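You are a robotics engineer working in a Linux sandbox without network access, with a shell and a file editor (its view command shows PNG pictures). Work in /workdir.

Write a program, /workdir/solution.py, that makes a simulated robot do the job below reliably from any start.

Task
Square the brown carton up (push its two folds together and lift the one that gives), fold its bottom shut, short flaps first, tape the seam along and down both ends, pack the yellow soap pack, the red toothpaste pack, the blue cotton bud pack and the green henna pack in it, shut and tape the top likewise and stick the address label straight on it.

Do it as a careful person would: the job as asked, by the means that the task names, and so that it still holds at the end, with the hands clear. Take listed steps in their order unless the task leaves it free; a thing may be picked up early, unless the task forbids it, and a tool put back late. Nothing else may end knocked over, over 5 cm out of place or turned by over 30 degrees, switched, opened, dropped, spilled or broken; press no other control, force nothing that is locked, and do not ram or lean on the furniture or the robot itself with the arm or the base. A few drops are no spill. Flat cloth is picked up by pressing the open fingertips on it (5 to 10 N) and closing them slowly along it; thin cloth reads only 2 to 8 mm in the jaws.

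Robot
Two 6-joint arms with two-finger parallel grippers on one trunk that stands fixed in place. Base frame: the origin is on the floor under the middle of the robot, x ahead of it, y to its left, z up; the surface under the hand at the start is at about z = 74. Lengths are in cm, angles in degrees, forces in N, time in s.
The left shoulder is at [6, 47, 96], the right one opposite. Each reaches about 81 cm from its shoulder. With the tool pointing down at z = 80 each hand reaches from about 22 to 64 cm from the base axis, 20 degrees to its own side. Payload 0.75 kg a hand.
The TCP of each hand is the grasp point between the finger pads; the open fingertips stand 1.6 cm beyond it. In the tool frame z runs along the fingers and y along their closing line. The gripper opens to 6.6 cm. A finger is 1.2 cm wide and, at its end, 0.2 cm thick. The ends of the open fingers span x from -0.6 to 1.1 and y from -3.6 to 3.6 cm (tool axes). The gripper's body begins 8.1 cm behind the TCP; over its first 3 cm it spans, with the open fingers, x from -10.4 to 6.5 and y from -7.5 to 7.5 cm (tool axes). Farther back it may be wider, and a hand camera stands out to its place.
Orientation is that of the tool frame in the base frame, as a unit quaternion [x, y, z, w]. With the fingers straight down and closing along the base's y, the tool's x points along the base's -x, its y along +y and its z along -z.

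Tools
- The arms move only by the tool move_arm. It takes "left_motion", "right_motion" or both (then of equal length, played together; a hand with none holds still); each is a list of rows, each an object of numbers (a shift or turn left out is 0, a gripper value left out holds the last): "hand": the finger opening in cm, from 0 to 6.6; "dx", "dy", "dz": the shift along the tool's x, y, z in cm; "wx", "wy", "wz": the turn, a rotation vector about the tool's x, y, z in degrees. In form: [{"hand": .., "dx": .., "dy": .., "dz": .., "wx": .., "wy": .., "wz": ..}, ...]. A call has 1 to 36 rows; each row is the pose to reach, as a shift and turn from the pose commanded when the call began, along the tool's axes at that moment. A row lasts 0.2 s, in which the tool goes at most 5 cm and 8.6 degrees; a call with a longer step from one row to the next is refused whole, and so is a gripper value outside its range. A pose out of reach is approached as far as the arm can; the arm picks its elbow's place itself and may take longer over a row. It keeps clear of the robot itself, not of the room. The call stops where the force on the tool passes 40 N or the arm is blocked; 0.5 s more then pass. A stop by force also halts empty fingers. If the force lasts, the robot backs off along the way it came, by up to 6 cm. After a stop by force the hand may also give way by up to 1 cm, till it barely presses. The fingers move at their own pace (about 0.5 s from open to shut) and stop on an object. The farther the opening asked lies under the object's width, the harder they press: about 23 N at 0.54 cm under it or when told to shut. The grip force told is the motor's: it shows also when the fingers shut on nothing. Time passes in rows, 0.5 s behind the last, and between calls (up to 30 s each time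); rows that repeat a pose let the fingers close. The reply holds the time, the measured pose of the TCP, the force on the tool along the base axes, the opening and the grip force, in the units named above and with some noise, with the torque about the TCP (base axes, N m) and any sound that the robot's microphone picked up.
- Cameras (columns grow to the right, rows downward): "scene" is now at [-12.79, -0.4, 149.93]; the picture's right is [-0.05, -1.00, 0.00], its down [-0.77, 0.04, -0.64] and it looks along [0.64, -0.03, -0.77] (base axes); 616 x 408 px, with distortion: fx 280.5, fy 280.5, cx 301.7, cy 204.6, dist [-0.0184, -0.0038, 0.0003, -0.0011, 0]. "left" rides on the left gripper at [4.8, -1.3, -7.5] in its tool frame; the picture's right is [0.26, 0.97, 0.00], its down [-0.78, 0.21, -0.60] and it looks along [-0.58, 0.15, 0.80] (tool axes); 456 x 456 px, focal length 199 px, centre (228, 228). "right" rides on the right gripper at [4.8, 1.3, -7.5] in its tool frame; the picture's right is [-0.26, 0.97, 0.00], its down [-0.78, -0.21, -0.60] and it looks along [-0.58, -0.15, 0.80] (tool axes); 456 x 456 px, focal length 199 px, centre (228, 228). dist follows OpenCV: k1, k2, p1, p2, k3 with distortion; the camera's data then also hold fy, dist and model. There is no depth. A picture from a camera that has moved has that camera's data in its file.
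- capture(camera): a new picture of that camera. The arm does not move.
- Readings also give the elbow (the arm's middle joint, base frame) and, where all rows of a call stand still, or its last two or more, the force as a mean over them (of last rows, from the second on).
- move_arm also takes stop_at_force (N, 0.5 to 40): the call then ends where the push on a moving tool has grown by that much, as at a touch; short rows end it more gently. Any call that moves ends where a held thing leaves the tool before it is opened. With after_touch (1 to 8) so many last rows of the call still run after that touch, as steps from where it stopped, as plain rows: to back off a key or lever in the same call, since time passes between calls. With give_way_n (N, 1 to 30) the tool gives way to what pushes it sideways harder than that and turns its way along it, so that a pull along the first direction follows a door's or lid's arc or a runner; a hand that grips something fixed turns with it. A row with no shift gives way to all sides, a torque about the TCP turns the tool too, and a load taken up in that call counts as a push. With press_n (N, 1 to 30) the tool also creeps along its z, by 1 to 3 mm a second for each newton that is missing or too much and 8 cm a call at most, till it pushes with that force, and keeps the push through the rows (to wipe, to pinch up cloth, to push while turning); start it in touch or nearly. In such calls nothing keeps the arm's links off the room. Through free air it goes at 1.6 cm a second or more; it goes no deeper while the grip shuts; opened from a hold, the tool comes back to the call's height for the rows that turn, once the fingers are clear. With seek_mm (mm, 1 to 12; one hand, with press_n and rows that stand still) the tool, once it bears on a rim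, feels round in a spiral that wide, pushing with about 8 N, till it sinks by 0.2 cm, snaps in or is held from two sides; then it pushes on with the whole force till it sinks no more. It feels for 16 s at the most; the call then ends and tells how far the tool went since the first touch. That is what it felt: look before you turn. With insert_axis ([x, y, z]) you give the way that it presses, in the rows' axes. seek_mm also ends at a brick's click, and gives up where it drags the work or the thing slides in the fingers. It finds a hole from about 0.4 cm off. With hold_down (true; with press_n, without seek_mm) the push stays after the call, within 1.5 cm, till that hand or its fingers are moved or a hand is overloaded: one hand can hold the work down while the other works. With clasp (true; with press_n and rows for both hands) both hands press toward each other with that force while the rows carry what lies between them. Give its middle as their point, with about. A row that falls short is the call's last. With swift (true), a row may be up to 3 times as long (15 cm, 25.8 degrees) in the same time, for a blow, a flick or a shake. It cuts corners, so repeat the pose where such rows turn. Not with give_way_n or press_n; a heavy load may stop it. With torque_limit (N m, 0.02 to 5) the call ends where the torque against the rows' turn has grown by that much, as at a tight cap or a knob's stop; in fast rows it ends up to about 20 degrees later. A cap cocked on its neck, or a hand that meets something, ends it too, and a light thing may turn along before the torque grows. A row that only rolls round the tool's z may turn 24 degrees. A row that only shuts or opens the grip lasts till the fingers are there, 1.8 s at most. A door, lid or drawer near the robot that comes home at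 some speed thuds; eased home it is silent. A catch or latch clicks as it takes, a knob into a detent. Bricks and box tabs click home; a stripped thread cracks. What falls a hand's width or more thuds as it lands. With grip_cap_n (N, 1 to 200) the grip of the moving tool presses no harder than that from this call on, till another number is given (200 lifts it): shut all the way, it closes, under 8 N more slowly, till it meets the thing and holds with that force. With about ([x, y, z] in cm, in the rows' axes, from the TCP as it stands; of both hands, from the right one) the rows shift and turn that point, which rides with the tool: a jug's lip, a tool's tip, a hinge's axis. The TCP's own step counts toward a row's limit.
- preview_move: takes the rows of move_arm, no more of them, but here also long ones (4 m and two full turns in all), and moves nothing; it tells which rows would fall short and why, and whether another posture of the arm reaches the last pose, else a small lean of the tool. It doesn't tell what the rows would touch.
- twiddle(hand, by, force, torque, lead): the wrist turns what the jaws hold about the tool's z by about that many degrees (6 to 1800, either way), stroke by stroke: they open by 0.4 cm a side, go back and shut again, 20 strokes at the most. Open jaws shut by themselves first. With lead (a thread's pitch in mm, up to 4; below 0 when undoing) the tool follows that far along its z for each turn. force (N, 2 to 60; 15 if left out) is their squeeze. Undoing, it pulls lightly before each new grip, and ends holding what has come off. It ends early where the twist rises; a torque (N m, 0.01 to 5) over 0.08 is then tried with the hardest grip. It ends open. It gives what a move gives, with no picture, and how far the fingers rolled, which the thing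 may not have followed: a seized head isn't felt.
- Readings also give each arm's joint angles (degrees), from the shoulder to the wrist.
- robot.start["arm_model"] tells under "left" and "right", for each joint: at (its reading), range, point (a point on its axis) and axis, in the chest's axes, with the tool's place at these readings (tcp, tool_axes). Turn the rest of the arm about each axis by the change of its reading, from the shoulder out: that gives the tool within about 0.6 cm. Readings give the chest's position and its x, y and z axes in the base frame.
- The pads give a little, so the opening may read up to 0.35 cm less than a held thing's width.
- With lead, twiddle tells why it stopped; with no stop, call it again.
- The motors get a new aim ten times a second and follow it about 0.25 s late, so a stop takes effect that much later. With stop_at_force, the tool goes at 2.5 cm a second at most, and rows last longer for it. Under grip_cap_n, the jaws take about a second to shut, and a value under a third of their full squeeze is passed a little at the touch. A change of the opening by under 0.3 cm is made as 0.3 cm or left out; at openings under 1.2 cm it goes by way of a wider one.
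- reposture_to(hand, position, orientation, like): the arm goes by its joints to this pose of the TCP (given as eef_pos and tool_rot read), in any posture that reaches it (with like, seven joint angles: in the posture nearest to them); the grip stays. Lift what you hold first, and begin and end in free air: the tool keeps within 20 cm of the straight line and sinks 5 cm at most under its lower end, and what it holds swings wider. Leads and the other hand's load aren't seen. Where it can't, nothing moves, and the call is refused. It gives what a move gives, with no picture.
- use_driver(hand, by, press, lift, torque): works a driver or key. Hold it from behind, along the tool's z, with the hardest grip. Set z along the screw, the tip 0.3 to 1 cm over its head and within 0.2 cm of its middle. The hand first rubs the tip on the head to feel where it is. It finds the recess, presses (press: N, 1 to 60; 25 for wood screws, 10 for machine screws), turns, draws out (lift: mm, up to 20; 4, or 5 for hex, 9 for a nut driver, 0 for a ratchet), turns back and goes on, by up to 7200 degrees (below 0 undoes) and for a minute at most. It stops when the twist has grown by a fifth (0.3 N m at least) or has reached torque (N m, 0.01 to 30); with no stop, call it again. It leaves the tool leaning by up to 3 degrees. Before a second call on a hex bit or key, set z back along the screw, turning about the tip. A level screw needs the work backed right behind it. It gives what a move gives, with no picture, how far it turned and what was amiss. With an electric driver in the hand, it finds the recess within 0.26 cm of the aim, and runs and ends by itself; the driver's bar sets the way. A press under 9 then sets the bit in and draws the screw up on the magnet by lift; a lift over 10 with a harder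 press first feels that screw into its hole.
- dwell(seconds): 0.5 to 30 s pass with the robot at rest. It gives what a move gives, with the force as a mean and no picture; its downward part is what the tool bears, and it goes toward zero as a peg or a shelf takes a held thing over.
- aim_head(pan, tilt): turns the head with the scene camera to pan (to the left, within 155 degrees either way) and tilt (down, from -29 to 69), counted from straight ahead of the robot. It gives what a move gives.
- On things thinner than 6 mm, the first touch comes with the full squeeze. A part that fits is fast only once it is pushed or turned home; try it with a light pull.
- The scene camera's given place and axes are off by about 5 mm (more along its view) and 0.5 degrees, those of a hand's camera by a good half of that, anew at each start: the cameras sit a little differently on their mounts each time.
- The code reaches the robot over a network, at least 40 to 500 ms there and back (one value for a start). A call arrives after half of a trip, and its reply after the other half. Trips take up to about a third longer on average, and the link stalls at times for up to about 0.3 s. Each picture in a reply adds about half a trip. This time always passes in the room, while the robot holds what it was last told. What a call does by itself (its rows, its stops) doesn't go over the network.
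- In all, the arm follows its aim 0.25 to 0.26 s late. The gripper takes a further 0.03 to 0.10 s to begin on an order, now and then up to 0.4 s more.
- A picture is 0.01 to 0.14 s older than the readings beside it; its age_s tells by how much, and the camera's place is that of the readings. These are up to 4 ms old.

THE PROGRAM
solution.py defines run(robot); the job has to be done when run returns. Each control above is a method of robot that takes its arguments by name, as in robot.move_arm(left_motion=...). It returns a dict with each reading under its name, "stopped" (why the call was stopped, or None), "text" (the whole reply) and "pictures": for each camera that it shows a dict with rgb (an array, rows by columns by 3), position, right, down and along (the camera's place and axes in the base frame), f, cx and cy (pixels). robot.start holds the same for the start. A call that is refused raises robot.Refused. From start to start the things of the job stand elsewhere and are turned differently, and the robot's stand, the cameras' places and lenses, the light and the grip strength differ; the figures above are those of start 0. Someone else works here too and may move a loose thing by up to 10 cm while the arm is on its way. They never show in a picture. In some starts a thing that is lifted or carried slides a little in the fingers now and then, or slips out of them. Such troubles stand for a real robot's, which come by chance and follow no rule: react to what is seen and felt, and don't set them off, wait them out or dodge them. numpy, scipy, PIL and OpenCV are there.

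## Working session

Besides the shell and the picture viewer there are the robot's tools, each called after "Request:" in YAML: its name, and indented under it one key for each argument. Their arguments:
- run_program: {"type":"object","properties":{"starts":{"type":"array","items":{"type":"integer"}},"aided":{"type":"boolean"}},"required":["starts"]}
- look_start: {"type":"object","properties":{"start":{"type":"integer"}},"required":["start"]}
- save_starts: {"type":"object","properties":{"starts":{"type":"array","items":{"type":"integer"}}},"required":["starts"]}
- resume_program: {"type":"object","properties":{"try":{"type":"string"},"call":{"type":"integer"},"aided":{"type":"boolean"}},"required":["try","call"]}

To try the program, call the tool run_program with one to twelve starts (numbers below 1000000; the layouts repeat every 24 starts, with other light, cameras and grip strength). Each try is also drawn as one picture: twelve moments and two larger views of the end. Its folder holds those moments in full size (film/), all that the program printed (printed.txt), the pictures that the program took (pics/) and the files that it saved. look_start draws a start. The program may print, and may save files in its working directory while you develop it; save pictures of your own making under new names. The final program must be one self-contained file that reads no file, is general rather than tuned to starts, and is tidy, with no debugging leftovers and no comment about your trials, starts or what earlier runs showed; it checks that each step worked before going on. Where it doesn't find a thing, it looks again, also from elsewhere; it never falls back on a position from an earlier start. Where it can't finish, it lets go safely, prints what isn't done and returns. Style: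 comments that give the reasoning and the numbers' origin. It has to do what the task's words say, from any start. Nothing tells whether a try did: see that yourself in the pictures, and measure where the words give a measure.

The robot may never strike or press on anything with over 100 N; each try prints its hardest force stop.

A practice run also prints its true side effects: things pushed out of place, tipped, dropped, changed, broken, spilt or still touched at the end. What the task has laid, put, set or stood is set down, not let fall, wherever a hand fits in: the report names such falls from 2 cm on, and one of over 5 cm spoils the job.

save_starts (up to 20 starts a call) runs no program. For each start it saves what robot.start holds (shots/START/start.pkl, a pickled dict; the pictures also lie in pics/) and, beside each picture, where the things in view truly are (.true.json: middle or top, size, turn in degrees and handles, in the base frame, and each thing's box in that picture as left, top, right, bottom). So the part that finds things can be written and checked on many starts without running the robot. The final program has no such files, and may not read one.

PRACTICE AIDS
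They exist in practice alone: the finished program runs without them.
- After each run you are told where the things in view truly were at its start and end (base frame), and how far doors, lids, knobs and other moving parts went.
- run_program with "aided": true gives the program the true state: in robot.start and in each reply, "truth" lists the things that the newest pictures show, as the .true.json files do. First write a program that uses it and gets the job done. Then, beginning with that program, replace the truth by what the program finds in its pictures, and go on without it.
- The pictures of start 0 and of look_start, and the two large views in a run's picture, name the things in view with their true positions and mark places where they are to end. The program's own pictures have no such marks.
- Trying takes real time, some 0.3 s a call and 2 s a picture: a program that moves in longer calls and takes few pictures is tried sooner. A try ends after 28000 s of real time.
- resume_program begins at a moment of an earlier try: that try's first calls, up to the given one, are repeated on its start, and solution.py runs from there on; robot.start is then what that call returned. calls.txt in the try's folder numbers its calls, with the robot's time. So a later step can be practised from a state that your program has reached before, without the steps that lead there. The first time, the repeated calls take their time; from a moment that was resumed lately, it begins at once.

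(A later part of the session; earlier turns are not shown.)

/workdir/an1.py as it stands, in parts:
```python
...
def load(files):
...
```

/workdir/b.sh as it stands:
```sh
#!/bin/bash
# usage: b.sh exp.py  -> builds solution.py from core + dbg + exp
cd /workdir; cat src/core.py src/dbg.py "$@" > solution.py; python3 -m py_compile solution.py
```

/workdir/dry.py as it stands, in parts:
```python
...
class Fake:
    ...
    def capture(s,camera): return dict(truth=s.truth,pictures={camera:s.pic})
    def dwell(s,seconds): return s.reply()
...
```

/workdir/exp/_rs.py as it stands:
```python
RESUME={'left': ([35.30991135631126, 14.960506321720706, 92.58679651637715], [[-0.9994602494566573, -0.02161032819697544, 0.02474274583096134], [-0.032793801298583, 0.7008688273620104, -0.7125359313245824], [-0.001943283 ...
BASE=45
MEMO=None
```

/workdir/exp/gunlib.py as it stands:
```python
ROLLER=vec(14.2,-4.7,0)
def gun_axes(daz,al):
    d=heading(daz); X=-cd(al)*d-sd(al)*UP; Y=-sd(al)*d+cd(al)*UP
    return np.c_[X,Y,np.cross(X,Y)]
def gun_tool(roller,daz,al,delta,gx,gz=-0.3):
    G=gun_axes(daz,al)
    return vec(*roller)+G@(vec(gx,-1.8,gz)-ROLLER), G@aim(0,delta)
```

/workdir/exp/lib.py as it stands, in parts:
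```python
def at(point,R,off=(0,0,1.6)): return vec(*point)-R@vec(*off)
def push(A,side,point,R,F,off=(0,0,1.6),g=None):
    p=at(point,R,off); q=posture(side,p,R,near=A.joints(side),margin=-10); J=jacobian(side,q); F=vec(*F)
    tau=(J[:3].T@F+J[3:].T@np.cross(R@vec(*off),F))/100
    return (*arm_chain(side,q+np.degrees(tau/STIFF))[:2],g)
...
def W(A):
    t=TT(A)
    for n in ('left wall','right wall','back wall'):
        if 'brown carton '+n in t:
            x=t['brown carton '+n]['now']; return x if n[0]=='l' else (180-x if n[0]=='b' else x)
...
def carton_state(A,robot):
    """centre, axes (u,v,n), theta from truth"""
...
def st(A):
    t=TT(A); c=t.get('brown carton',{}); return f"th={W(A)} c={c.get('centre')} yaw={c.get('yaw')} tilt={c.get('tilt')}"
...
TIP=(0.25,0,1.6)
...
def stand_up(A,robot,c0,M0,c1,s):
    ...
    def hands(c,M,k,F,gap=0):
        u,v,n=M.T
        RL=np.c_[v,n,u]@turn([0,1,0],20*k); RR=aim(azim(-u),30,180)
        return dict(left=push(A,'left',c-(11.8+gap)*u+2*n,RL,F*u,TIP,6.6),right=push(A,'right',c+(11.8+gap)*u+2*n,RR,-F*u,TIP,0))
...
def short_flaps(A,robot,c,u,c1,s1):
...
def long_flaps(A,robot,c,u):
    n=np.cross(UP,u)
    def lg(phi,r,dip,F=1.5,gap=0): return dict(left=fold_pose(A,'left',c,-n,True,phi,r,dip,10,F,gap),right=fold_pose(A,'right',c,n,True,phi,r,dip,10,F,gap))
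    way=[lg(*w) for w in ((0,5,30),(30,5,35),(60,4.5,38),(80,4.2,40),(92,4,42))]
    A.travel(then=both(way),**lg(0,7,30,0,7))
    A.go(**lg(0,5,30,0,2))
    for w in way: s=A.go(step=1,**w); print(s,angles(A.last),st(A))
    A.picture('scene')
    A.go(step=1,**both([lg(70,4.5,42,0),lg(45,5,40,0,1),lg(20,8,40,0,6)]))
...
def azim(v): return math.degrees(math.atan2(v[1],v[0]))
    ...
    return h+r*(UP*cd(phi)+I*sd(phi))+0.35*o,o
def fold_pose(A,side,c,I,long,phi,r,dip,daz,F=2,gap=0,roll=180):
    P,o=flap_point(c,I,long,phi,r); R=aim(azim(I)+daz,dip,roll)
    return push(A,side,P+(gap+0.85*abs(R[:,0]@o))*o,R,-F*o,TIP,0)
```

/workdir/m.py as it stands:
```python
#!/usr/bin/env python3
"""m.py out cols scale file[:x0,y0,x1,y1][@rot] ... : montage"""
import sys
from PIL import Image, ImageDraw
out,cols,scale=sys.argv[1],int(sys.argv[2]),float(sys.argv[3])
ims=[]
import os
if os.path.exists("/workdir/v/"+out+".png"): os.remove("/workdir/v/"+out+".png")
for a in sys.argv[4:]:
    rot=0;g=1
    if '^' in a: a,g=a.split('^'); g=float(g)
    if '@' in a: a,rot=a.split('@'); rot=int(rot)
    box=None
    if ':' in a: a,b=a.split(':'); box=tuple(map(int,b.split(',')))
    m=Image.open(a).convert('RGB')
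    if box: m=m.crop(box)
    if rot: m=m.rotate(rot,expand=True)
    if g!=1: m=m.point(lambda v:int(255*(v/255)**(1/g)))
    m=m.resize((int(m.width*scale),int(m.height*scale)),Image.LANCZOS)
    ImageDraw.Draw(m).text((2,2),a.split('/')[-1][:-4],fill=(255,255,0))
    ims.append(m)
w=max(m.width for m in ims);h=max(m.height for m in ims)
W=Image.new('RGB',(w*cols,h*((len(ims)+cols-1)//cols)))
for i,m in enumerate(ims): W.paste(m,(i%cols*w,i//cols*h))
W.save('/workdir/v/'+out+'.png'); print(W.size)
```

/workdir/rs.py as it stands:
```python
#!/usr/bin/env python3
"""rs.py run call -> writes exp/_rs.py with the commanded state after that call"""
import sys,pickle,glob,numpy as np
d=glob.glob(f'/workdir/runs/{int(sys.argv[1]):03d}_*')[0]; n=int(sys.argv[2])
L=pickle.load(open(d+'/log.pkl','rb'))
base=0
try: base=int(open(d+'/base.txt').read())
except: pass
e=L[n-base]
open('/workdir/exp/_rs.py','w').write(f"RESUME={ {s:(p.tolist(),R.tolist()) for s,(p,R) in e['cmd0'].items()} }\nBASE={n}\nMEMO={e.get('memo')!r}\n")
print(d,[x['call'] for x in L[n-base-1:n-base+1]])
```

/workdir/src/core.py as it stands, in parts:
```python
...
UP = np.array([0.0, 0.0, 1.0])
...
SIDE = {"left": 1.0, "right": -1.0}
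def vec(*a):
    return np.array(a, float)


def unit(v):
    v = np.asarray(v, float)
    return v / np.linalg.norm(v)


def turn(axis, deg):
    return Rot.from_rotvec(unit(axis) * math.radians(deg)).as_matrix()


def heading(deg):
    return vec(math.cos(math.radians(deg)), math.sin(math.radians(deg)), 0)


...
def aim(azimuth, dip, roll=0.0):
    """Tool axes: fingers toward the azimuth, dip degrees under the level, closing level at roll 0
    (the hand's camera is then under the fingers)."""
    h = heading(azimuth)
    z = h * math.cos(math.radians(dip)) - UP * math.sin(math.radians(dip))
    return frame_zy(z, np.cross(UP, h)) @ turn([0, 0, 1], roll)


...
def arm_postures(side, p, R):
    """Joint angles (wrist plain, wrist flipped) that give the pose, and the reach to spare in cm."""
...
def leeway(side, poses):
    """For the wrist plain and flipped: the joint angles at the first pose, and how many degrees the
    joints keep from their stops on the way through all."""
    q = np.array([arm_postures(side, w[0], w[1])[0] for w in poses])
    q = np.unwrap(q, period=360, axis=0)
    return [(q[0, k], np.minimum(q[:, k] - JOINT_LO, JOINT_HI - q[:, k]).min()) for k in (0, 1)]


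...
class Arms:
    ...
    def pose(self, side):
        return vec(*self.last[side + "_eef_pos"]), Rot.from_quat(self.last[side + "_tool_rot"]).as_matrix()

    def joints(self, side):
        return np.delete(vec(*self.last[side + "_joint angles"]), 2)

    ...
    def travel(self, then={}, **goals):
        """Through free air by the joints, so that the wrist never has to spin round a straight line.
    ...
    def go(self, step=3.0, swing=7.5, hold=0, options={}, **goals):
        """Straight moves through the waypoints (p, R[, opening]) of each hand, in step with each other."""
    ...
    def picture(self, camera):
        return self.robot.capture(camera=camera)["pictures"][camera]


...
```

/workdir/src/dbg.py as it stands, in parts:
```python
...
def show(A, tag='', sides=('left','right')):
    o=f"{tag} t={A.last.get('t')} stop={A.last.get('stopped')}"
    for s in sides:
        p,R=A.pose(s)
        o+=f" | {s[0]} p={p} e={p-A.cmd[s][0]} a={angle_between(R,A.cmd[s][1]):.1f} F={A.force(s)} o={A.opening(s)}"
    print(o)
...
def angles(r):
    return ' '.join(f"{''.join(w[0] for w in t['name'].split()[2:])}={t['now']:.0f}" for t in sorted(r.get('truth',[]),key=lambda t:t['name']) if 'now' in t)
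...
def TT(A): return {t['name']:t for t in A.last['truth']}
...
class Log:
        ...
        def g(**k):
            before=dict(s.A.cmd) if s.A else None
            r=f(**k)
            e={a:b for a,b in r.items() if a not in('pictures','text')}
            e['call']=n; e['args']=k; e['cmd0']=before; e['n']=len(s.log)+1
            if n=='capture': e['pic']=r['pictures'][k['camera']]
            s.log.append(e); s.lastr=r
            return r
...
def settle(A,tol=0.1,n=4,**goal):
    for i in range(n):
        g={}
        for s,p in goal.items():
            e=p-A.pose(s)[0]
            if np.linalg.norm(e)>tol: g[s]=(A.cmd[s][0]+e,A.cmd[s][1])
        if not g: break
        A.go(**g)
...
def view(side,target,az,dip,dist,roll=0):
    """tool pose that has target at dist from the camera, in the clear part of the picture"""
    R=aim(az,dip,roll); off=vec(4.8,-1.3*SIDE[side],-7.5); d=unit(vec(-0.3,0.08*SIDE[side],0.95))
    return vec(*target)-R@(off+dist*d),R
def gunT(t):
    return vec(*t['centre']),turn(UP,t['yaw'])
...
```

```bash
cd /workdir
cat exp/e5.py | head -40; cat > t2.py <<'E'
exec(open('src/core.py').read()); exec(open('src/dbg.py').read()); exec(open('exp/gunlib.py').read())
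import itertools
def path(c,s,top,a0=90,a1=20):
    d=heading(s+180); T=vec(*c,top); W=[]
    for x,z,al in ((-12.6,-5.5,a0),(-12.6,0,a0),(-11.3,1.2,a0),(0,1.2,a0-10),(5,1.2,60),(11.3,1.2,35),(12.6,0,a1+5),(12.6,-5.5,a1)): W.append((T+x*d+z*UP,al))
    o=[]
    for (p,a),(q,b) in zip(W,W[1:]): o+=[(p+(q-p)*k,a+(b-a)*k) for k in np.linspace(0,1,6)[:-1]]
    return o+[W[-1]]
for dl,roll in ((50,0),(65,0),(50,180),(65,180)):
  for s in (0,-15,-28,-40):
    o=f'{dl} {roll} s={s}:'
    for top in (91.5,84.3):
        P=[gun_tool(p,s+180,al,dl,-5) for p,al in path((36,-8),s,top)]; P=[(p,R@turn([0,0,1],roll)) for p,R in P]
        sp=min(arm_postures('right',*w)[1] for w in P); Q=np.array([arm_postures('right',*w)[0][0] for w in P])
        w=P[-1][0]-20*P[-1][1][:,2]
        o+=f"  | sp {sp:.0f} lee {[round(x[1]) for x in leeway('right',P)]} pitch {Q[:,4].min():.0f}..{Q[:,4].max():.0f} q2 {Q[:,1].min():.0f} q3 {Q[:,2].max():.0f} w {w}"
    print(o)
E
python3 t2.py
```

```text
def gun_grasp(A,robot,delta,gx):
    A.travel(right=view('right',(42,-34,80.6),0,105,22)); r=robot.capture(camera='right'); g={t['name']:t for t in r['truth']}['red tape gun']
    c,G=gunT(g)
    R=aim(g['yaw'],delta); p=c+G@vec(gx,-1.8,-0.3)
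    A.travel(right=(p+12*UP,R,5)); A.go(right=(p-0.4*UP,R,5)); settle(A,0.15,3,right=p); show(A,sides=['right'])
    A.go(right=(None,None,0),hold=3); show(A,sides=['right'])
    A.go(step=1,right=(p+15*UP,R)); show(A,sides=['right']); A.picture('right'); print(TT(A).get('red tape gun'))
def exp(A,robot):
    robot.aim_head(pan=0,tilt=48)
    A.travel(left=((35,30,100),aim(-60,70)),right=((35,-34,95),aim(0,80)))
    a,u,v,az=carton_uv(robot); c=a+20*u; print(c)
    de,gx=50,-5
    gun_grasp(A,robot,de,gx)
    def T(x,z,al): return gun_tool(c+vec(x,0,z),180,al,de,gx)
    A.travel(right=T(6,10,75)); show(A,sides=['right']); print(A.joints('right'))
    A.travel(left=view('left',c+vec(0,0,3),-90,25,20,roll=180)); show(A,sides=['left'])
    def look(tag):
        A.picture('left'); g=TT(A).get('red tape gun'); print(tag,A.last['stopped'],A.pose('right')[0]-A.cmd['right'][0],A.force('right'),A.opening('right'),g and (g['centre'],g['yaw'],g['tilt']),[n for n in TT(A) if 'tape' in n])
    A.go(right=T(6,4,75)); look('above'); A.picture('scene')
    A.go(step=0.5,right=T(6,1.0,75)); look('down')
    A.go(step=0.5,right=T(1,1.0,75)); look('r1')
    A.go(step=0.5,right=T(-4,1.0,75)); look('r2');A.picture('scene')
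    A.go(step=0.5,right=T(-4,6,75)); look('up')
    A.go(step=0.5,right=T(-4,12,75)); look('up2');A.picture('scene')
50 0 s=0:  | sp 2 lee [-78, -110] pitch 22..78 q2 -20 q3 138 w [ -5.7 -23.   99.7]  | sp 5 lee [-94, -116] pitch 9..70 q2 -15 q3 140 w [ -5.7 -23.   92.5]
50 0 s=-15:  | sp 7 lee [-65, -97] pitch 31..71 q2 -10 q3 113 w [ -8.2 -11.7  99.7]  | sp 10 lee [-77, -100] pitch 17..71 q2 -6 q3 121 w [ -8.2 -11.7  92.5]
50 0 s=-28:  | sp 11 lee [-53, -88] pitch 36..77 q2 -4 q3 99 w [-7.9 -1.7 99.7]  | sp 13 lee [-62, -90] pitch 22..77 q2 -2 q3 110 w [-7.9 -1.7 92.5]
50 0 s=-40:  | sp 5 lee [-43, -83] pitch 32..86 q2 -3 q3 101 w [-5.6  7.3 99.7]  | sp 5 lee [-56, -84] pitch 21..85 q2 -1 q3 110 w [-5.6  7.3 92.5]
65 0 s=0:  | sp 5 lee [-67, -114] pitch 2..68 q2 -23 q3 147 w [ -1.6 -25.8  98.2]  | sp 8 lee [-52, -92] pitch 17..76 q2 -14 q3 148 w [ -1.6 -25.8  91. ]
65 0 s=-15:  | sp 11 lee [-79, -117] pitch 7..65 q2 -13 q3 124 w [ -4.9 -15.5  98.2]  | sp 14 lee [-72, -106] pitch 7..70 q2 -7 q3 131 w [ -4.9 -15.5  91. ]
65 0 s=-28:  | sp 15 lee [-66, -105] pitch 12..68 q2 -9 q3 112 w [-5.6 -6.1 98.2]  | sp 18 lee [-87, -119] pitch 2..70 q2 -4 q3 121 w [-5.6 -6.1 91. ]
65 0 s=-40:  | sp 10 lee [-61, -95] pitch 13..73 q2 -8 q3 113 w [-4.3  2.5 98.2]  | sp 10 lee [-97, -131] pitch 2..73 q2 -3 q3 119 w [-4.3  2.5 91. ]
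50 180 s=0:  | sp 2 lee [35, -110] pitch 22..78 q2 -20 q3 138 w [ -5.7 -23.   99.7]  | sp 5 lee [35, -116] pitch 9..70 q2 -15 q3 140 w [ -5.7 -23.   92.5]
50 180 s=-15:  | sp 7 lee [47, -97] pitch 31..71 q2 -10 q3 113 w [ -8.2 -11.7  99.7]  | sp 10 lee [36, -100] pitch 17..71 q2 -6 q3 121 w [ -8.2 -11.7  92.5]
50 180 s=-28:  | sp 11 lee [34, -88] pitch 36..77 q2 -4 q3 99 w [-7.9 -1.7 99.7]  | sp 13 lee [25, -90] pitch 22..77 q2 -2 q3 110 w [-7.9 -1.7 92.5]
50 180 s=-40:  | sp 5 lee [18, -83] pitch 32..86 q2 -3 q3 101 w [-5.6  7.3 99.7]  | sp 5 lee [11, -84] pitch 21..85 q2 -1 q3 110 w [-5.6  7.3 92.5]
65 180 s=0:  | sp 5 lee [-114, 31] pitch 2..68 q2 -23 q3 147 w [ -1.6 -25.8  98.2]  | sp 8 lee [-92, 29] pitch 17..76 q2 -14 q3 148 w [ -1.6 -25.8  91. ]
65 180 s=-15:  | sp 11 lee [51, -117] pitch 7..65 q2 -13 q3 124 w [ -4.9 -15.5  98.2]  | sp 14 lee [-106, 35] pitch 7..70 q2 -7 q3 131 w [ -4.9 -15.5  91. ]
65 180 s=-28:  | sp 15 lee [39, -105] pitch 12..68 q2 -9 q3 112 w [-5.6 -6.1 98.2]  | sp 18 lee [-119, 29] pitch 2..70 q2 -4 q3 121 w [-5.6 -6.1 91. ]
65 180 s=-40:  | sp 10 lee [27, -95] pitch 13..73 q2 -8 q3 113 w [-4.3  2.5 98.2]  | sp 10 lee [-131, 18] pitch 2..73 q2 -3 q3 119 w [-4.3  2.5 91. ]
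```

```bash
cd /workdir; python3 - <<'E'
s=open('exp/lib.py').read()
s=s.replace("gap=0,roll=180)","gap=0,roll=0)").replace("RR=aim(azim(-u),30,180)","RR=aim(azim(-u),30)")
s=s.replace("((0,5,30),(30,5,35),(60,4.5,38),(80,4.2,40),(92,4,42))","((0,5,30),(35,5,35),(70,4.5,40),(95,4.2,42,4),(100,4.2,42,6))")
s+='''
def hold_flaps(A,c,u,back=7.5,F=6):
    R=aim(azim(u),45); P=c-back*u+5.15*UP
    A.travel(left=(at(P+8*UP,R,TIP),R,6.6))
    A.go(step=1,left=[(at(P+3*UP,R,TIP),R,6.6),push(A,'left',P+0.5*UP,R,-F*UP,TIP,5.5)]); print('hold',angles(A.last),st(A))
def gun_grasp(A,robot,delta,gx,roll):
    A.travel(right=view('right',(42,-34,80.6),0,105,22)); r=robot.capture(camera='right'); g={t['name']:t for t in r['truth']}.get('red tape gun',dict(centre=[43.8,-34.2,77.7],yaw=0))
    c,G=gunT(g)
    R=aim(g['yaw'],delta,roll); p=c+G@vec(gx,-1.8,-0.3)
    A.travel(right=(p+12*UP,R,5)); A.go(right=(p-0.4*UP,R,5)); settle(A,0.15,3,right=p); show(A,sides=['right'])
    A.go(right=(None,None,0),hold=3); show(A,sides=['right']); print(A.joints('right'))
    A.go(step=1.5,right=(p+15*UP,R)); show(A,sides=['right']); A.picture('right'); print(TT(A).get('red tape gun'))
'''
open('exp/lib.py','w').write(s)
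E
cat > exp/e17.py <<'E'
def exp(A,robot):
    c,M,th=carton_state(A,robot)
    long_flaps(A,robot,c,M[:,0])
    A.go(**{k:(A.cmd[k][0]+vec(0,SIDE[k]*8,3),None) for k in SIDE})
    c,M,th=carton_state(A,robot)
    hold_flaps(A,c,M[:,0])
    gun_grasp(A,robot,48,-4.5,180)
    A.picture('scene'); A.last=robot.dwell(seconds=3); print(TT(A).get('red tape gun')); A.last=robot.dwell(seconds=0.5)
E
tail -3 runs/034_start2/calls.txt; python3 rs.py 34 70; ./b.sh exp/_rs.py exp/lib.py exp/gunlib.py exp/e17.py; python3 dry.py 34 70 -v | grep '^   \[\|rror\|^\['
```

```text
70 134.7 s move_arm
71 134.8 s capture
72 136.2 s dwell
/workdir/runs/034_start2 ['move_arm', 'capture']
   [1] n=23 l sp9 m39(j2) pit68 jmp9  | r sp31 m31(j3) pit38 jmp9 
   [2] n=2 l sp10 m37(j2) pit65 jmp3  | r sp35 m34(j3) pit33 jmp7 
   [3] n=3 l sp10 m37(j2) pit64 jmp1  | r sp33 m38(j3) pit32 jmp1 
   [4] n=4 l sp9 m35(j2) pit60 jmp2  | r sp30 m42(j3) pit26 jmp4 
   [5] n=3 l sp8 m33(j2) pit59 jmp2  | r sp28 m50(j3) pit24 jmp4 
   [6] n=3 l sp8 m31(j2) pit58 jmp1  | r sp28 m53(j3) pit23 jmp1 
   [7] n=1 l sp8 m31(j2) pit57 jmp1  | r sp28 m53(j3) pit23 jmp2 
   [8] n=15 l sp7 m31(j2) pit58 jmp1  | r sp27 m47(j3) pit23 jmp2 
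   [9] n=3 l sp8 m44(j2) pit73 jmp4  | r sp30 m46(j3) pit42 jmp7 
   [10] n=17 l sp10 m38(j4) pit1 jmp8 
   [11] n=9 l sp12 m39(j4) pit44 jmp2 
   [12] n=14 r sp12 m38(j5) pit57 jmp7 
   [13] n=26 r sp13 m34(j3) pit19 jmp4 
   [14] n=5 r sp37 m31(j3) pit19 jmp20 handle=1.3
   [15] n=1 r sp38 m32(j3) pit32 jmp1 handle=1.3
   [16] n=4 r sp38 m32(j3) pit32 jmp0 handle=-1.2
[  28.9   21.8  146.5 -142.6   32.2  -10.6]
   [17] n=11 r sp35 m31(j3) pit19 jmp11 handle=-0.9
```

```bash
cd /workdir; sed -i 's/^    long_flaps(A,robot,c,M\[:,0\])/    A.go(**{k:(A.cmd[k][0]+vec(0,SIDE[k]*6,3),None) for k in SIDE}); long_flaps(A,robot,c,M[:,0])/' exp/e17.py; ./b.sh exp/_rs.py exp/lib.py exp/gunlib.py exp/e17.py
```

```text
(no output)
```

Request:
resume_program:
  try: "runs/034_start2"
  call: 70
  aided: true

```text
start 2: the program ran to its end; ended at 184 s after 25 calls; force stops 0; side effects: pk gun is still touched; parcel back bottom is still touched; parcel front bottom is still touched; picture: runs/035_start2/film.png
truly, at the start (base frame, cm): brown carton middle [42.7, 1.5, 74.2], turned -90.0 degrees; yellow soap pack middle [35.3, 21.8, 76.4], turned 0.0 degrees; brown carton inside top [38.5, 1.5, 81.8], turned -90.0 degrees; red toothpaste pack middle [37.6, 30.8, 76.4], turned 0.0 degrees; blue cotton bud pack middle [52.8, 30.8, 76.6], turned 0.0 degrees; green henna pack middle [50.3, 21.8, 76.5], turned 0.0 degrees; address label middle [47.3, -48.0, 82.3], turned -90.0 degrees; beige parts board middle [43.8, 25.8, 74.4], turned -90.0 degrees; brown carton back bottom flap middle [34.1, -13.5, 75.1], turned to 0.0 degrees (shut 90.0, open 0.0); brown carton back wall middle [42.7, -13.5, 75.1], turned to 178.0 degrees (shut 90.0, open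 0.0); brown carton front bottom flap middle [34.1, 1.5, 74.2], turned to 0.0 degrees (shut 90.0, open 0.0); brown carton left bottom flap middle [34.5, 5.0, 74.8], turned to 0.0 degrees (shut 90.0, open 0.0); brown carton left wall middle [42.7, 5.0, 74.8], turned to 2.0 degrees (shut 90.0, open 0.0); brown carton back top flap middle [51.4, -13.5, 75.1], turned to 0.0 degrees (shut 90.0, open 0.0); brown carton front top flap middle [51.4, 1.5, 74.2], turned to 0.0 degrees (shut 90.0, open 0.0); brown carton left top flap middle [51.0, 5.0, 74.8], turned to 0.0 degrees (shut 90.0, open 0.0)
truly, at the end (base frame, cm): brown carton middle [31.9, -15.0, 86.4], turned -28.0 degrees; yellow soap pack middle [35.4, 22.1, 76.4], turned 0.0 degrees; brown carton inside top [35.5, -8.2, 90.6], turned -28.0 degrees; red toothpaste pack middle [37.6, 30.8, 76.4], turned 0.0 degrees; blue cotton bud pack middle [52.8, 30.8, 76.6], turned 0.0 degrees; green henna pack middle [50.3, 21.8, 76.5], turned 0.0 degrees; address label middle [47.3, -48.0, 82.3], turned -90.0 degrees; brown carton left bottom flap middle [29.1, -5.0, 89.9], turned to 104.2 degrees (shut 90.0, open 0.0); red tape gun middle [43.8, -34.7, 91.4], turned -1.0 degrees; brown carton left wall middle [25.9, -3.1, 86.4], turned to 87.4 degrees (shut 90.0, open 0.0); brown carton front bottom flap middle [33.6, -11.7, 91.8], turned to 81.8 degrees (shut 90.0, open 0.0); brown carton back bottom flap middle [37.9, -5.1, 91.9], turned to 79.8 degrees (shut 90.0, open 0.0); brown carton back wall middle [39.7, -1.8, 86.4], turned to 92.6 degrees (shut 90.0, open 0.0); brown carton left top flap middle [25.9, -3.1, 78.1], turned to -0.0 degrees (shut 90.0, open 0.0); brown carton right bottom flap middle [42.4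, -11.8, 90.4], turned to 96.8 degrees (shut 90.0, open 0.0); black parts board middle [43.8, -41.0, 74.4], turned -90.0 degrees
truly, parts that move: brown carton back bottom flap turns from 90 (shut) to 0 (open) degrees: 0 at the start, -1.3 to 90.5 on the way, 79.8 at the end; brown carton back wall turns from 90 (shut) to 0 (open) degrees: 178 at the start, 87.7 to 178 on the way, 92.6 at the end; brown carton front bottom flap turns from 90 (shut) to 0 (open) degrees: 0 at the start, -1.5 to 88.3 on the way, 81.8 at the end; brown carton left bottom flap turns from 90 (shut) to 0 (open) degrees: 0 at the start, -0.1 to 172 on the way, 104.2 at the end; brown carton left wall turns from 90 (shut) to 0 (open) degrees: 2 at the start, 2 to 92.3 on the way, 87.4 at the end; brown carton back top flap turns from 90 (shut) to 0 (open) degrees: 0 at the start, -2.4 to 1.5 on the way, 1.4 at the end; brown carton front top flap turns from 90 (shut) to 0 (open) degrees: 0 at the start, 0 to 1.8 on the way, 0.2 at the end; brown carton left top flap turns from 90 (shut) to 0 (open) degrees: 0 at the start, 0 to 0 on the way, -0 at the end
carton [35.8 -7.9 86.4] u [0.88, -0.47, 0.0] v [-0.0, -0.0, -1.0] 87.4 res 0.1 bbf=33 btf=1 bw=93 fbf=35 ftf=0 lbf=104 lw=87 rbf=97 rw=87
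None bbf=33 btf=1 bw=93 fbf=35 ftf=0 lbf=104 lw=87 rbf=97 rw=87 th=87.4 c=[31.9, -14.5, 86.4] yaw=-28.0 tilt=90
None bbf=35 btf=0 bw=93 fbf=35 ftf=0 lbf=104 lw=87 rbf=97 rw=87 th=87.4 c=[31.7, -15.1, 86.4] yaw=-28.0 tilt=90
None bbf=61 btf=0 bw=93 fbf=60 ftf=0 lbf=104 lw=87 rbf=97 rw=87 th=87.4 c=[31.7, -15.1, 86.4] yaw=-28.0 tilt=90
None bbf=84 btf=-1 bw=93 fbf=82 ftf=2 lbf=104 lw=87 rbf=97 rw=87 th=87.4 c=[31.7, -15.3, 86.4] yaw=-28.0 tilt=90
None bbf=90 btf=-0 bw=93 fbf=88 ftf=1 lbf=104 lw=87 rbf=97 rw=87 th=87.4 c=[31.7, -15.2, 86.4] yaw=-28.0 tilt=90
carton [35.8 -8.4 86.4] u [0.88, -0.47, 0.0] v [0.0, 0.0, -1.0] 87.4 res 0.1 bbf=48 btf=2 bw=93 fbf=45 ftf=0 lbf=104 lw=87 rbf=97 rw=87
hold bbf=77 btf=1 bw=93 fbf=78 ftf=0 lbf=104 ltf=-0 lw=87 rbf=97 th=87.4 c=[31.9, -15.0, 86.4] yaw=-28.0 tilt=90
 t=173.5 stop=None | r p=[ 39.3 -36.   77.3] e=[0.  0.  0.3] a=0.7 F=[-5.6 -2.4  6.6] o=5.01
 t=175.2 stop=None | r p=[ 39.4 -35.8  77.2] e=[0.1 0.2 0.2] a=0.6 F=[-6.1 -2.5  7.7] o=2.25
[  29.    22.5  146.4 -143.9   32.8   -9.7]
 t=178.1 stop=None | r p=[ 38.8 -36.2  91.2] e=[-0.5 -0.2 -1.2] a=1.5 F=[  2.1   0.6 -11.7] o=2.19
{'name': 'red tape gun', 'centre': [43.6, -34.6, 91.1], 'size': [30.7, 12.5, 5.8], 'yaw': -1.0, 'tilt': 10, 'foot_top_z': [85.4, 96.9], 'handles': [[34.4, -36.1, 92.7]]}
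{'name': 'red tape gun', 'centre': [43.8, -34.7, 91.3], 'size': [30.7, 12.5, 5.8], 'yaw': -1.0, 'tilt': 10, 'foot_top_z': [85.6, 97.0], 'handles': [[34.5, -36.2, 92.9]]}
```

```bash
cd /workdir; grep -h -A12 '"red tape gun"' shots/2/pics/*scene.true.json | tr -d ' \n' | cut -c1-300; echo; python3 - <<'E'
import json,glob
for f in glob.glob('shots/2/pics/*scene*.true.json'):
    d=json.load(open(f)); d=d if isinstance(d,list) else d.get('things',d)
    for t in d:
        if 'gun' in t['name'] or 'label' in t['name'] or 'board' in t['name']: print(t)
E
tail -4 runs/035_start2/calls.txt
```

```text
{'name': 'address label', 'centre': [47.3, -48.0, 82.3], 'size': [7.6, 11.4, 0.0], 'yaw': -90.0, 'tilt': 0, 'foot_top_z': [82.2, 82.4], 'box': [457, 212, 497, 244]}
{'name': 'beige parts board', 'centre': [43.8, 25.8, 74.4], 'size': [20.0, 30.0, 0.8], 'yaw': -90.0, 'tilt': 0, 'foot_top_z': [74.0, 74.8], 'box': [174, 209, 262, 293]}
92 178.3 s capture
93 178.6 s capture
94 182.4 s dwell
95 183.7 s dwell
```

```bash
cd /workdir; cat >> exp/gunlib.py <<'E'
def gun_true(A):
    g=TT(A).get('red tape gun')
    if not g: return None
    p,R=A.pose('right'); c=vec(*g['centre']); h=vec(*g['handles'][0])
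    G=Rot.align_vectors([unit(c-h),-R[:,1]],[unit([9.4,1.7,0]),[0,1,0]],weights=[100,1])[0].as_matrix()
    return c+G@ROLLER,G
def gun_in_hand(A):
    r,G=gun_true(A); p,R=A.pose('right'); return R.T@(r-p),R.T@G
def tapes(A): return [t for t in A.last['truth'] if 'tape' in t['name'] and 'gun' not in t['name']]
E
cat > exp/e18.py <<'E'
def exp(A,robot):
    c,M,th=carton_state(A,robot); u=M[:,0]; d=-u; n=np.cross(UP,u); top=c+5.15*UP; daz=azim(d)
    A.go(left=(A.cmd['left'][0]-0.9*UP,None)); A.picture('right'); A.last=robot.dwell(seconds=0.5); print(angles(A.last))
    off,H=gun_in_hand(A) if type(robot.r).__name__!='Fake' else (vec(-12,3,15),aim(0,38,180).T); print(off)
    def T(x,z,al,F=vec(0,0,0)): return push(A,'right',top+x*d+z*UP,gun_axes(daz,al)@H.T,F,off)
    def tell(tag):
        g=gun_true(A)
        if g: e=g[0]-top; print(tag,A.last['stopped'],'roller',vec(e@d,e@n,e[2]),'al',round(math.degrees(math.atan2(-g[1][2,0],-g[1][:,0]@d))),' '.join(w for w in angles(A.last).split() if w[:3] in('bbf','fbf','btf','ftf')),TT(A).get('brown carton',{}).get('centre'),tapes(A))
    A.travel(then=dict(right=[T(-15,-5,90),T(0,1,80),T(11,1,35),T(13,-5,20)]),right=[T(-17,6,88)]); A.picture('scene'); A.last=robot.dwell(seconds=0.5); tell('above')
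    if type(robot.r).__name__!='Fake': off,H=gun_in_hand(A); print(off)
    A.go(step=1.5,right=T(-15,-5.5,88)); tell('pre')
    A.go(step=0.7,right=T(-12.55,-5.5,88,5*d)); tell('press'); A.picture('right')
    A.go(step=0.7,right=T(-12.55,-3,88,5*d)); tell('up1')
    A.go(step=0.7,right=T(-12.55,0,88,5*d)); tell('up2'); A.picture('right')
    A.go(step=0.7,right=[T(-12.1,0.85,86,4*d-3*UP),T(-11.2,1.2,84,-5*UP)]); tell('corner')
    for x in (-7,-3,1): A.go(step=1,right=T(x,1.2,80,-6*UP)); tell(x)
    A.picture('right'); A.picture('scene'); A.last=robot.dwell(seconds=0.5)
E
python3 rs.py 35 94; ./b.sh exp/_rs.py exp/lib.py exp/gunlib.py exp/e18.py; python3 dry.py 35 94 -v | grep '^   \[\|rror\|^\['
```

```text
/workdir/runs/035_start2 ['dwell', 'dwell']
   [1] n=1 l sp14 m42(j2) pit43 jmp2 
[-12.   3.  15.]
   [2] n=19 r sp22 m38(j3) pit24 jmp7 
   [3] n=8 r sp23 m51(j3) pit38 jmp4 
   [4] n=7 r sp29 m46(j3) pit36 jmp1 
   [5] n=4 r sp29 m47(j3) pit37 jmp2 
   [6] n=5 r sp28 m49(j3) pit41 jmp2 
   [7] n=4 r sp28 m49(j3) pit40 jmp2 
   [8] n=5 r sp30 m41(j3) pit33 jmp3 
   [9] n=4 r sp33 m38(j3) pit30 jmp4 
   [10] n=4 r sp35 m35(j3) pit29 jmp6 
```

Request:
resume_program:
  try: "runs/035_start2"
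  call: 94
  aided: true

```text
start 2: the program ran to its end; ended at 209 s after 20 calls; force stops 0; side effects: pk gun is still touched; parcel back bottom is still touched; parcel front bottom is still touched; picture: runs/036_start2/film.png
truly, at the start (base frame, cm): brown carton middle [42.7, 1.5, 74.2], turned -90.0 degrees; yellow soap pack middle [35.3, 21.8, 76.4], turned 0.0 degrees; brown carton inside top [38.5, 1.5, 81.8], turned -90.0 degrees; red toothpaste pack middle [37.6, 30.8, 76.4], turned 0.0 degrees; blue cotton bud pack middle [52.8, 30.8, 76.6], turned 0.0 degrees; green henna pack middle [50.3, 21.8, 76.5], turned 0.0 degrees; address label middle [47.3, -48.0, 82.3], turned -90.0 degrees; beige parts board middle [43.8, 25.8, 74.4], turned -90.0 degrees; brown carton back bottom flap middle [34.1, -13.5, 75.1], turned to 0.0 degrees (shut 90.0, open 0.0); brown carton back wall middle [42.7, -13.5, 75.1], turned to 178.0 degrees (shut 90.0, open 0.0); brown carton front bottom flap middle [34.1, 1.5, 74.2], turned to 0.0 degrees (shut 90.0, open 0.0); brown carton left bottom flap middle [34.5, 5.0, 74.8], turned to 0.0 degrees (shut 90.0, open 0.0); brown carton left wall middle [42.7, 5.0, 74.8], turned to 2.0 degrees (shut 90.0, open 0.0); brown carton back top flap middle [51.4, -13.5, 75.1], turned to 0.0 degrees (shut 90.0, open 0.0); brown carton front top flap middle [51.4, 1.5, 74.2], turned to 0.0 degrees (shut 90.0, open 0.0); brown carton left top flap middle [51.0, 5.0, 74.8], turned to 0.0 degrees (shut 90.0, open 0.0)
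truly, at the end (base frame, cm): brown carton middle [29.6, -15.5, 87.1], turned -30.0 degrees; yellow soap pack middle [35.4, 22.1, 76.4], turned 0.0 degrees; brown carton inside top [33.0, -8.8, 91.5], turned -30.0 degrees; red toothpaste pack middle [37.6, 30.8, 76.4], turned 0.0 degrees; blue cotton bud pack middle [52.8, 30.8, 76.6], turned 0.0 degrees; green henna pack middle [50.3, 21.8, 76.5], turned 0.0 degrees; address label middle [47.3, -48.0, 82.3], turned -90.0 degrees; brown carton left bottom flap middle [26.6, -4.9, 89.9], turned to 104.2 degrees (shut 90.0, open 0.0); brown carton front bottom flap middle [31.0, -12.1, 92.0], turned to 90.6 degrees (shut 90.0, open 0.0); brown carton left wall middle [23.8, -3.2, 86.0], turned to 90.9 degrees (shut 90.0, open 0.0); brown carton back bottom flap middle [34.7, -5.3, 92.2], turned to 90.5 degrees (shut 90.0, open 0.0); red tape gun middle [41.8, -12.7, 107.0], turned -46.0 degrees; brown carton back wall middle [37.1, -2.1, 87.5], turned to 89.1 degrees (shut 90.0, open 0.0); brown carton right bottom flap middle [39.2, -12.5, 92.1], turned to 96.7 degrees (shut 90.0, open 0.0); brown carton left top flap middle [24.7, -3.5, 77.9], turned to -0.0 degrees (shut 90.0, open 0.0); beige parts board middle [43.8, 25.8, 74.4], turned -90.0 degrees
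truly, parts that move: brown carton back bottom flap turns from 90 (shut) to 0 (open) degrees: 0 at the start, 0 to 90.5 on the way, 90.5 at the end; brown carton back wall turns from 90 (shut) to 0 (open) degrees: 178 at the start, 89.1 to 178 on the way, 89.1 at the end; brown carton front bottom flap turns from 90 (shut) to 0 (open) degrees: 0 at the start, 0 to 90.7 on the way, 90.6 at the end; brown carton left bottom flap turns from 90 (shut) to 0 (open) degrees: 0 at the start, 0 to 104.3 on the way, 104.2 at the end; brown carton left wall turns from 90 (shut) to 0 (open) degrees: 2 at the start, 2 to 90.9 on the way, 90.9 at the end; brown carton back top flap turns from 90 (shut) to 0 (open) degrees: 0 at the start, 0 to 0 on the way, 0 at the end; brown carton front top flap turns from 90 (shut) to 0 (open) degrees: 0 at the start, 0 to 6.5 on the way, 6.5 at the end; brown carton left top flap turns from 90 (shut) to 0 (open) degrees: 0 at the start, 0 to 0 on the way, -0 at the end
carton [35.8 -8.4 86.4] u [0.88, -0.47, -0.0] v [-0.0, 0.0, -1.0] 87.4 res 0.1 bbf=80 bw=93 fbf=82 lbf=104 ltf=-0 lw=87 rbf=97
bbf=85 bw=93 fbf=88 lbf=104 ltf=-0 lw=87 rbf=97
[12.7  3.4 14.1]
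above None roller [-16.6  -0.    5.6] al 89 bbf=86 fbf=89 ftf=0 [31.9, -15.0, 86.4] []
[12.4  3.6 14.2]
pre None roller [-15.   -0.9  -7.1] al 89 bbf=87 fbf=90 [31.9, -15.0, 86.4] []
press None roller [-12.6  -0.2  -7.3] al 85 bbf=88 fbf=90 [31.8, -14.7, 86.5] []
up1 None roller [-12.5  -0.3  -5.5] al 85 bbf=88 fbf=91 ftf=0 [31.6, -14.7, 86.6] []
up2 None roller [-12.3  -0.5  -2.2] al 86 bbf=88 fbf=91 ftf=0 [31.5, -14.7, 86.6] []
corner None roller [-12.3  -1.   -1.3] al 82 bbf=88 fbf=91 ftf=1 [31.5, -14.8, 86.6] []
-7 None roller [-12.  -2.  -1.] al 72 bbf=88 fbf=91 ftf=2 [31.3, -14.8, 86.6] []
-3 None roller [-11.5  -2.6  -0.1] al 65 bbf=90 fbf=91 ftf=5 [30.7, -15.2, 86.9] []
1 None roller [-10.7  -2.9   0.9] al 59 bbf=90 fbf=91 ftf=6 [29.6, -15.5, 87.1] []
```

```bash
cd /workdir; ls runs/036_start2/pics | grep png; python3 m.py out 3 1.0 $(ls runs/036_start2/pics/*right.png | tail -4) $(ls runs/036_start2/pics/*scene.png | tail -2| sed 's/$/:130,0,586,408/')
```

```text
128_scene.png
130_right.png
133_scene.png
137_right.png
140_right.png
146_right.png
147_scene.png
(1368, 912)
```

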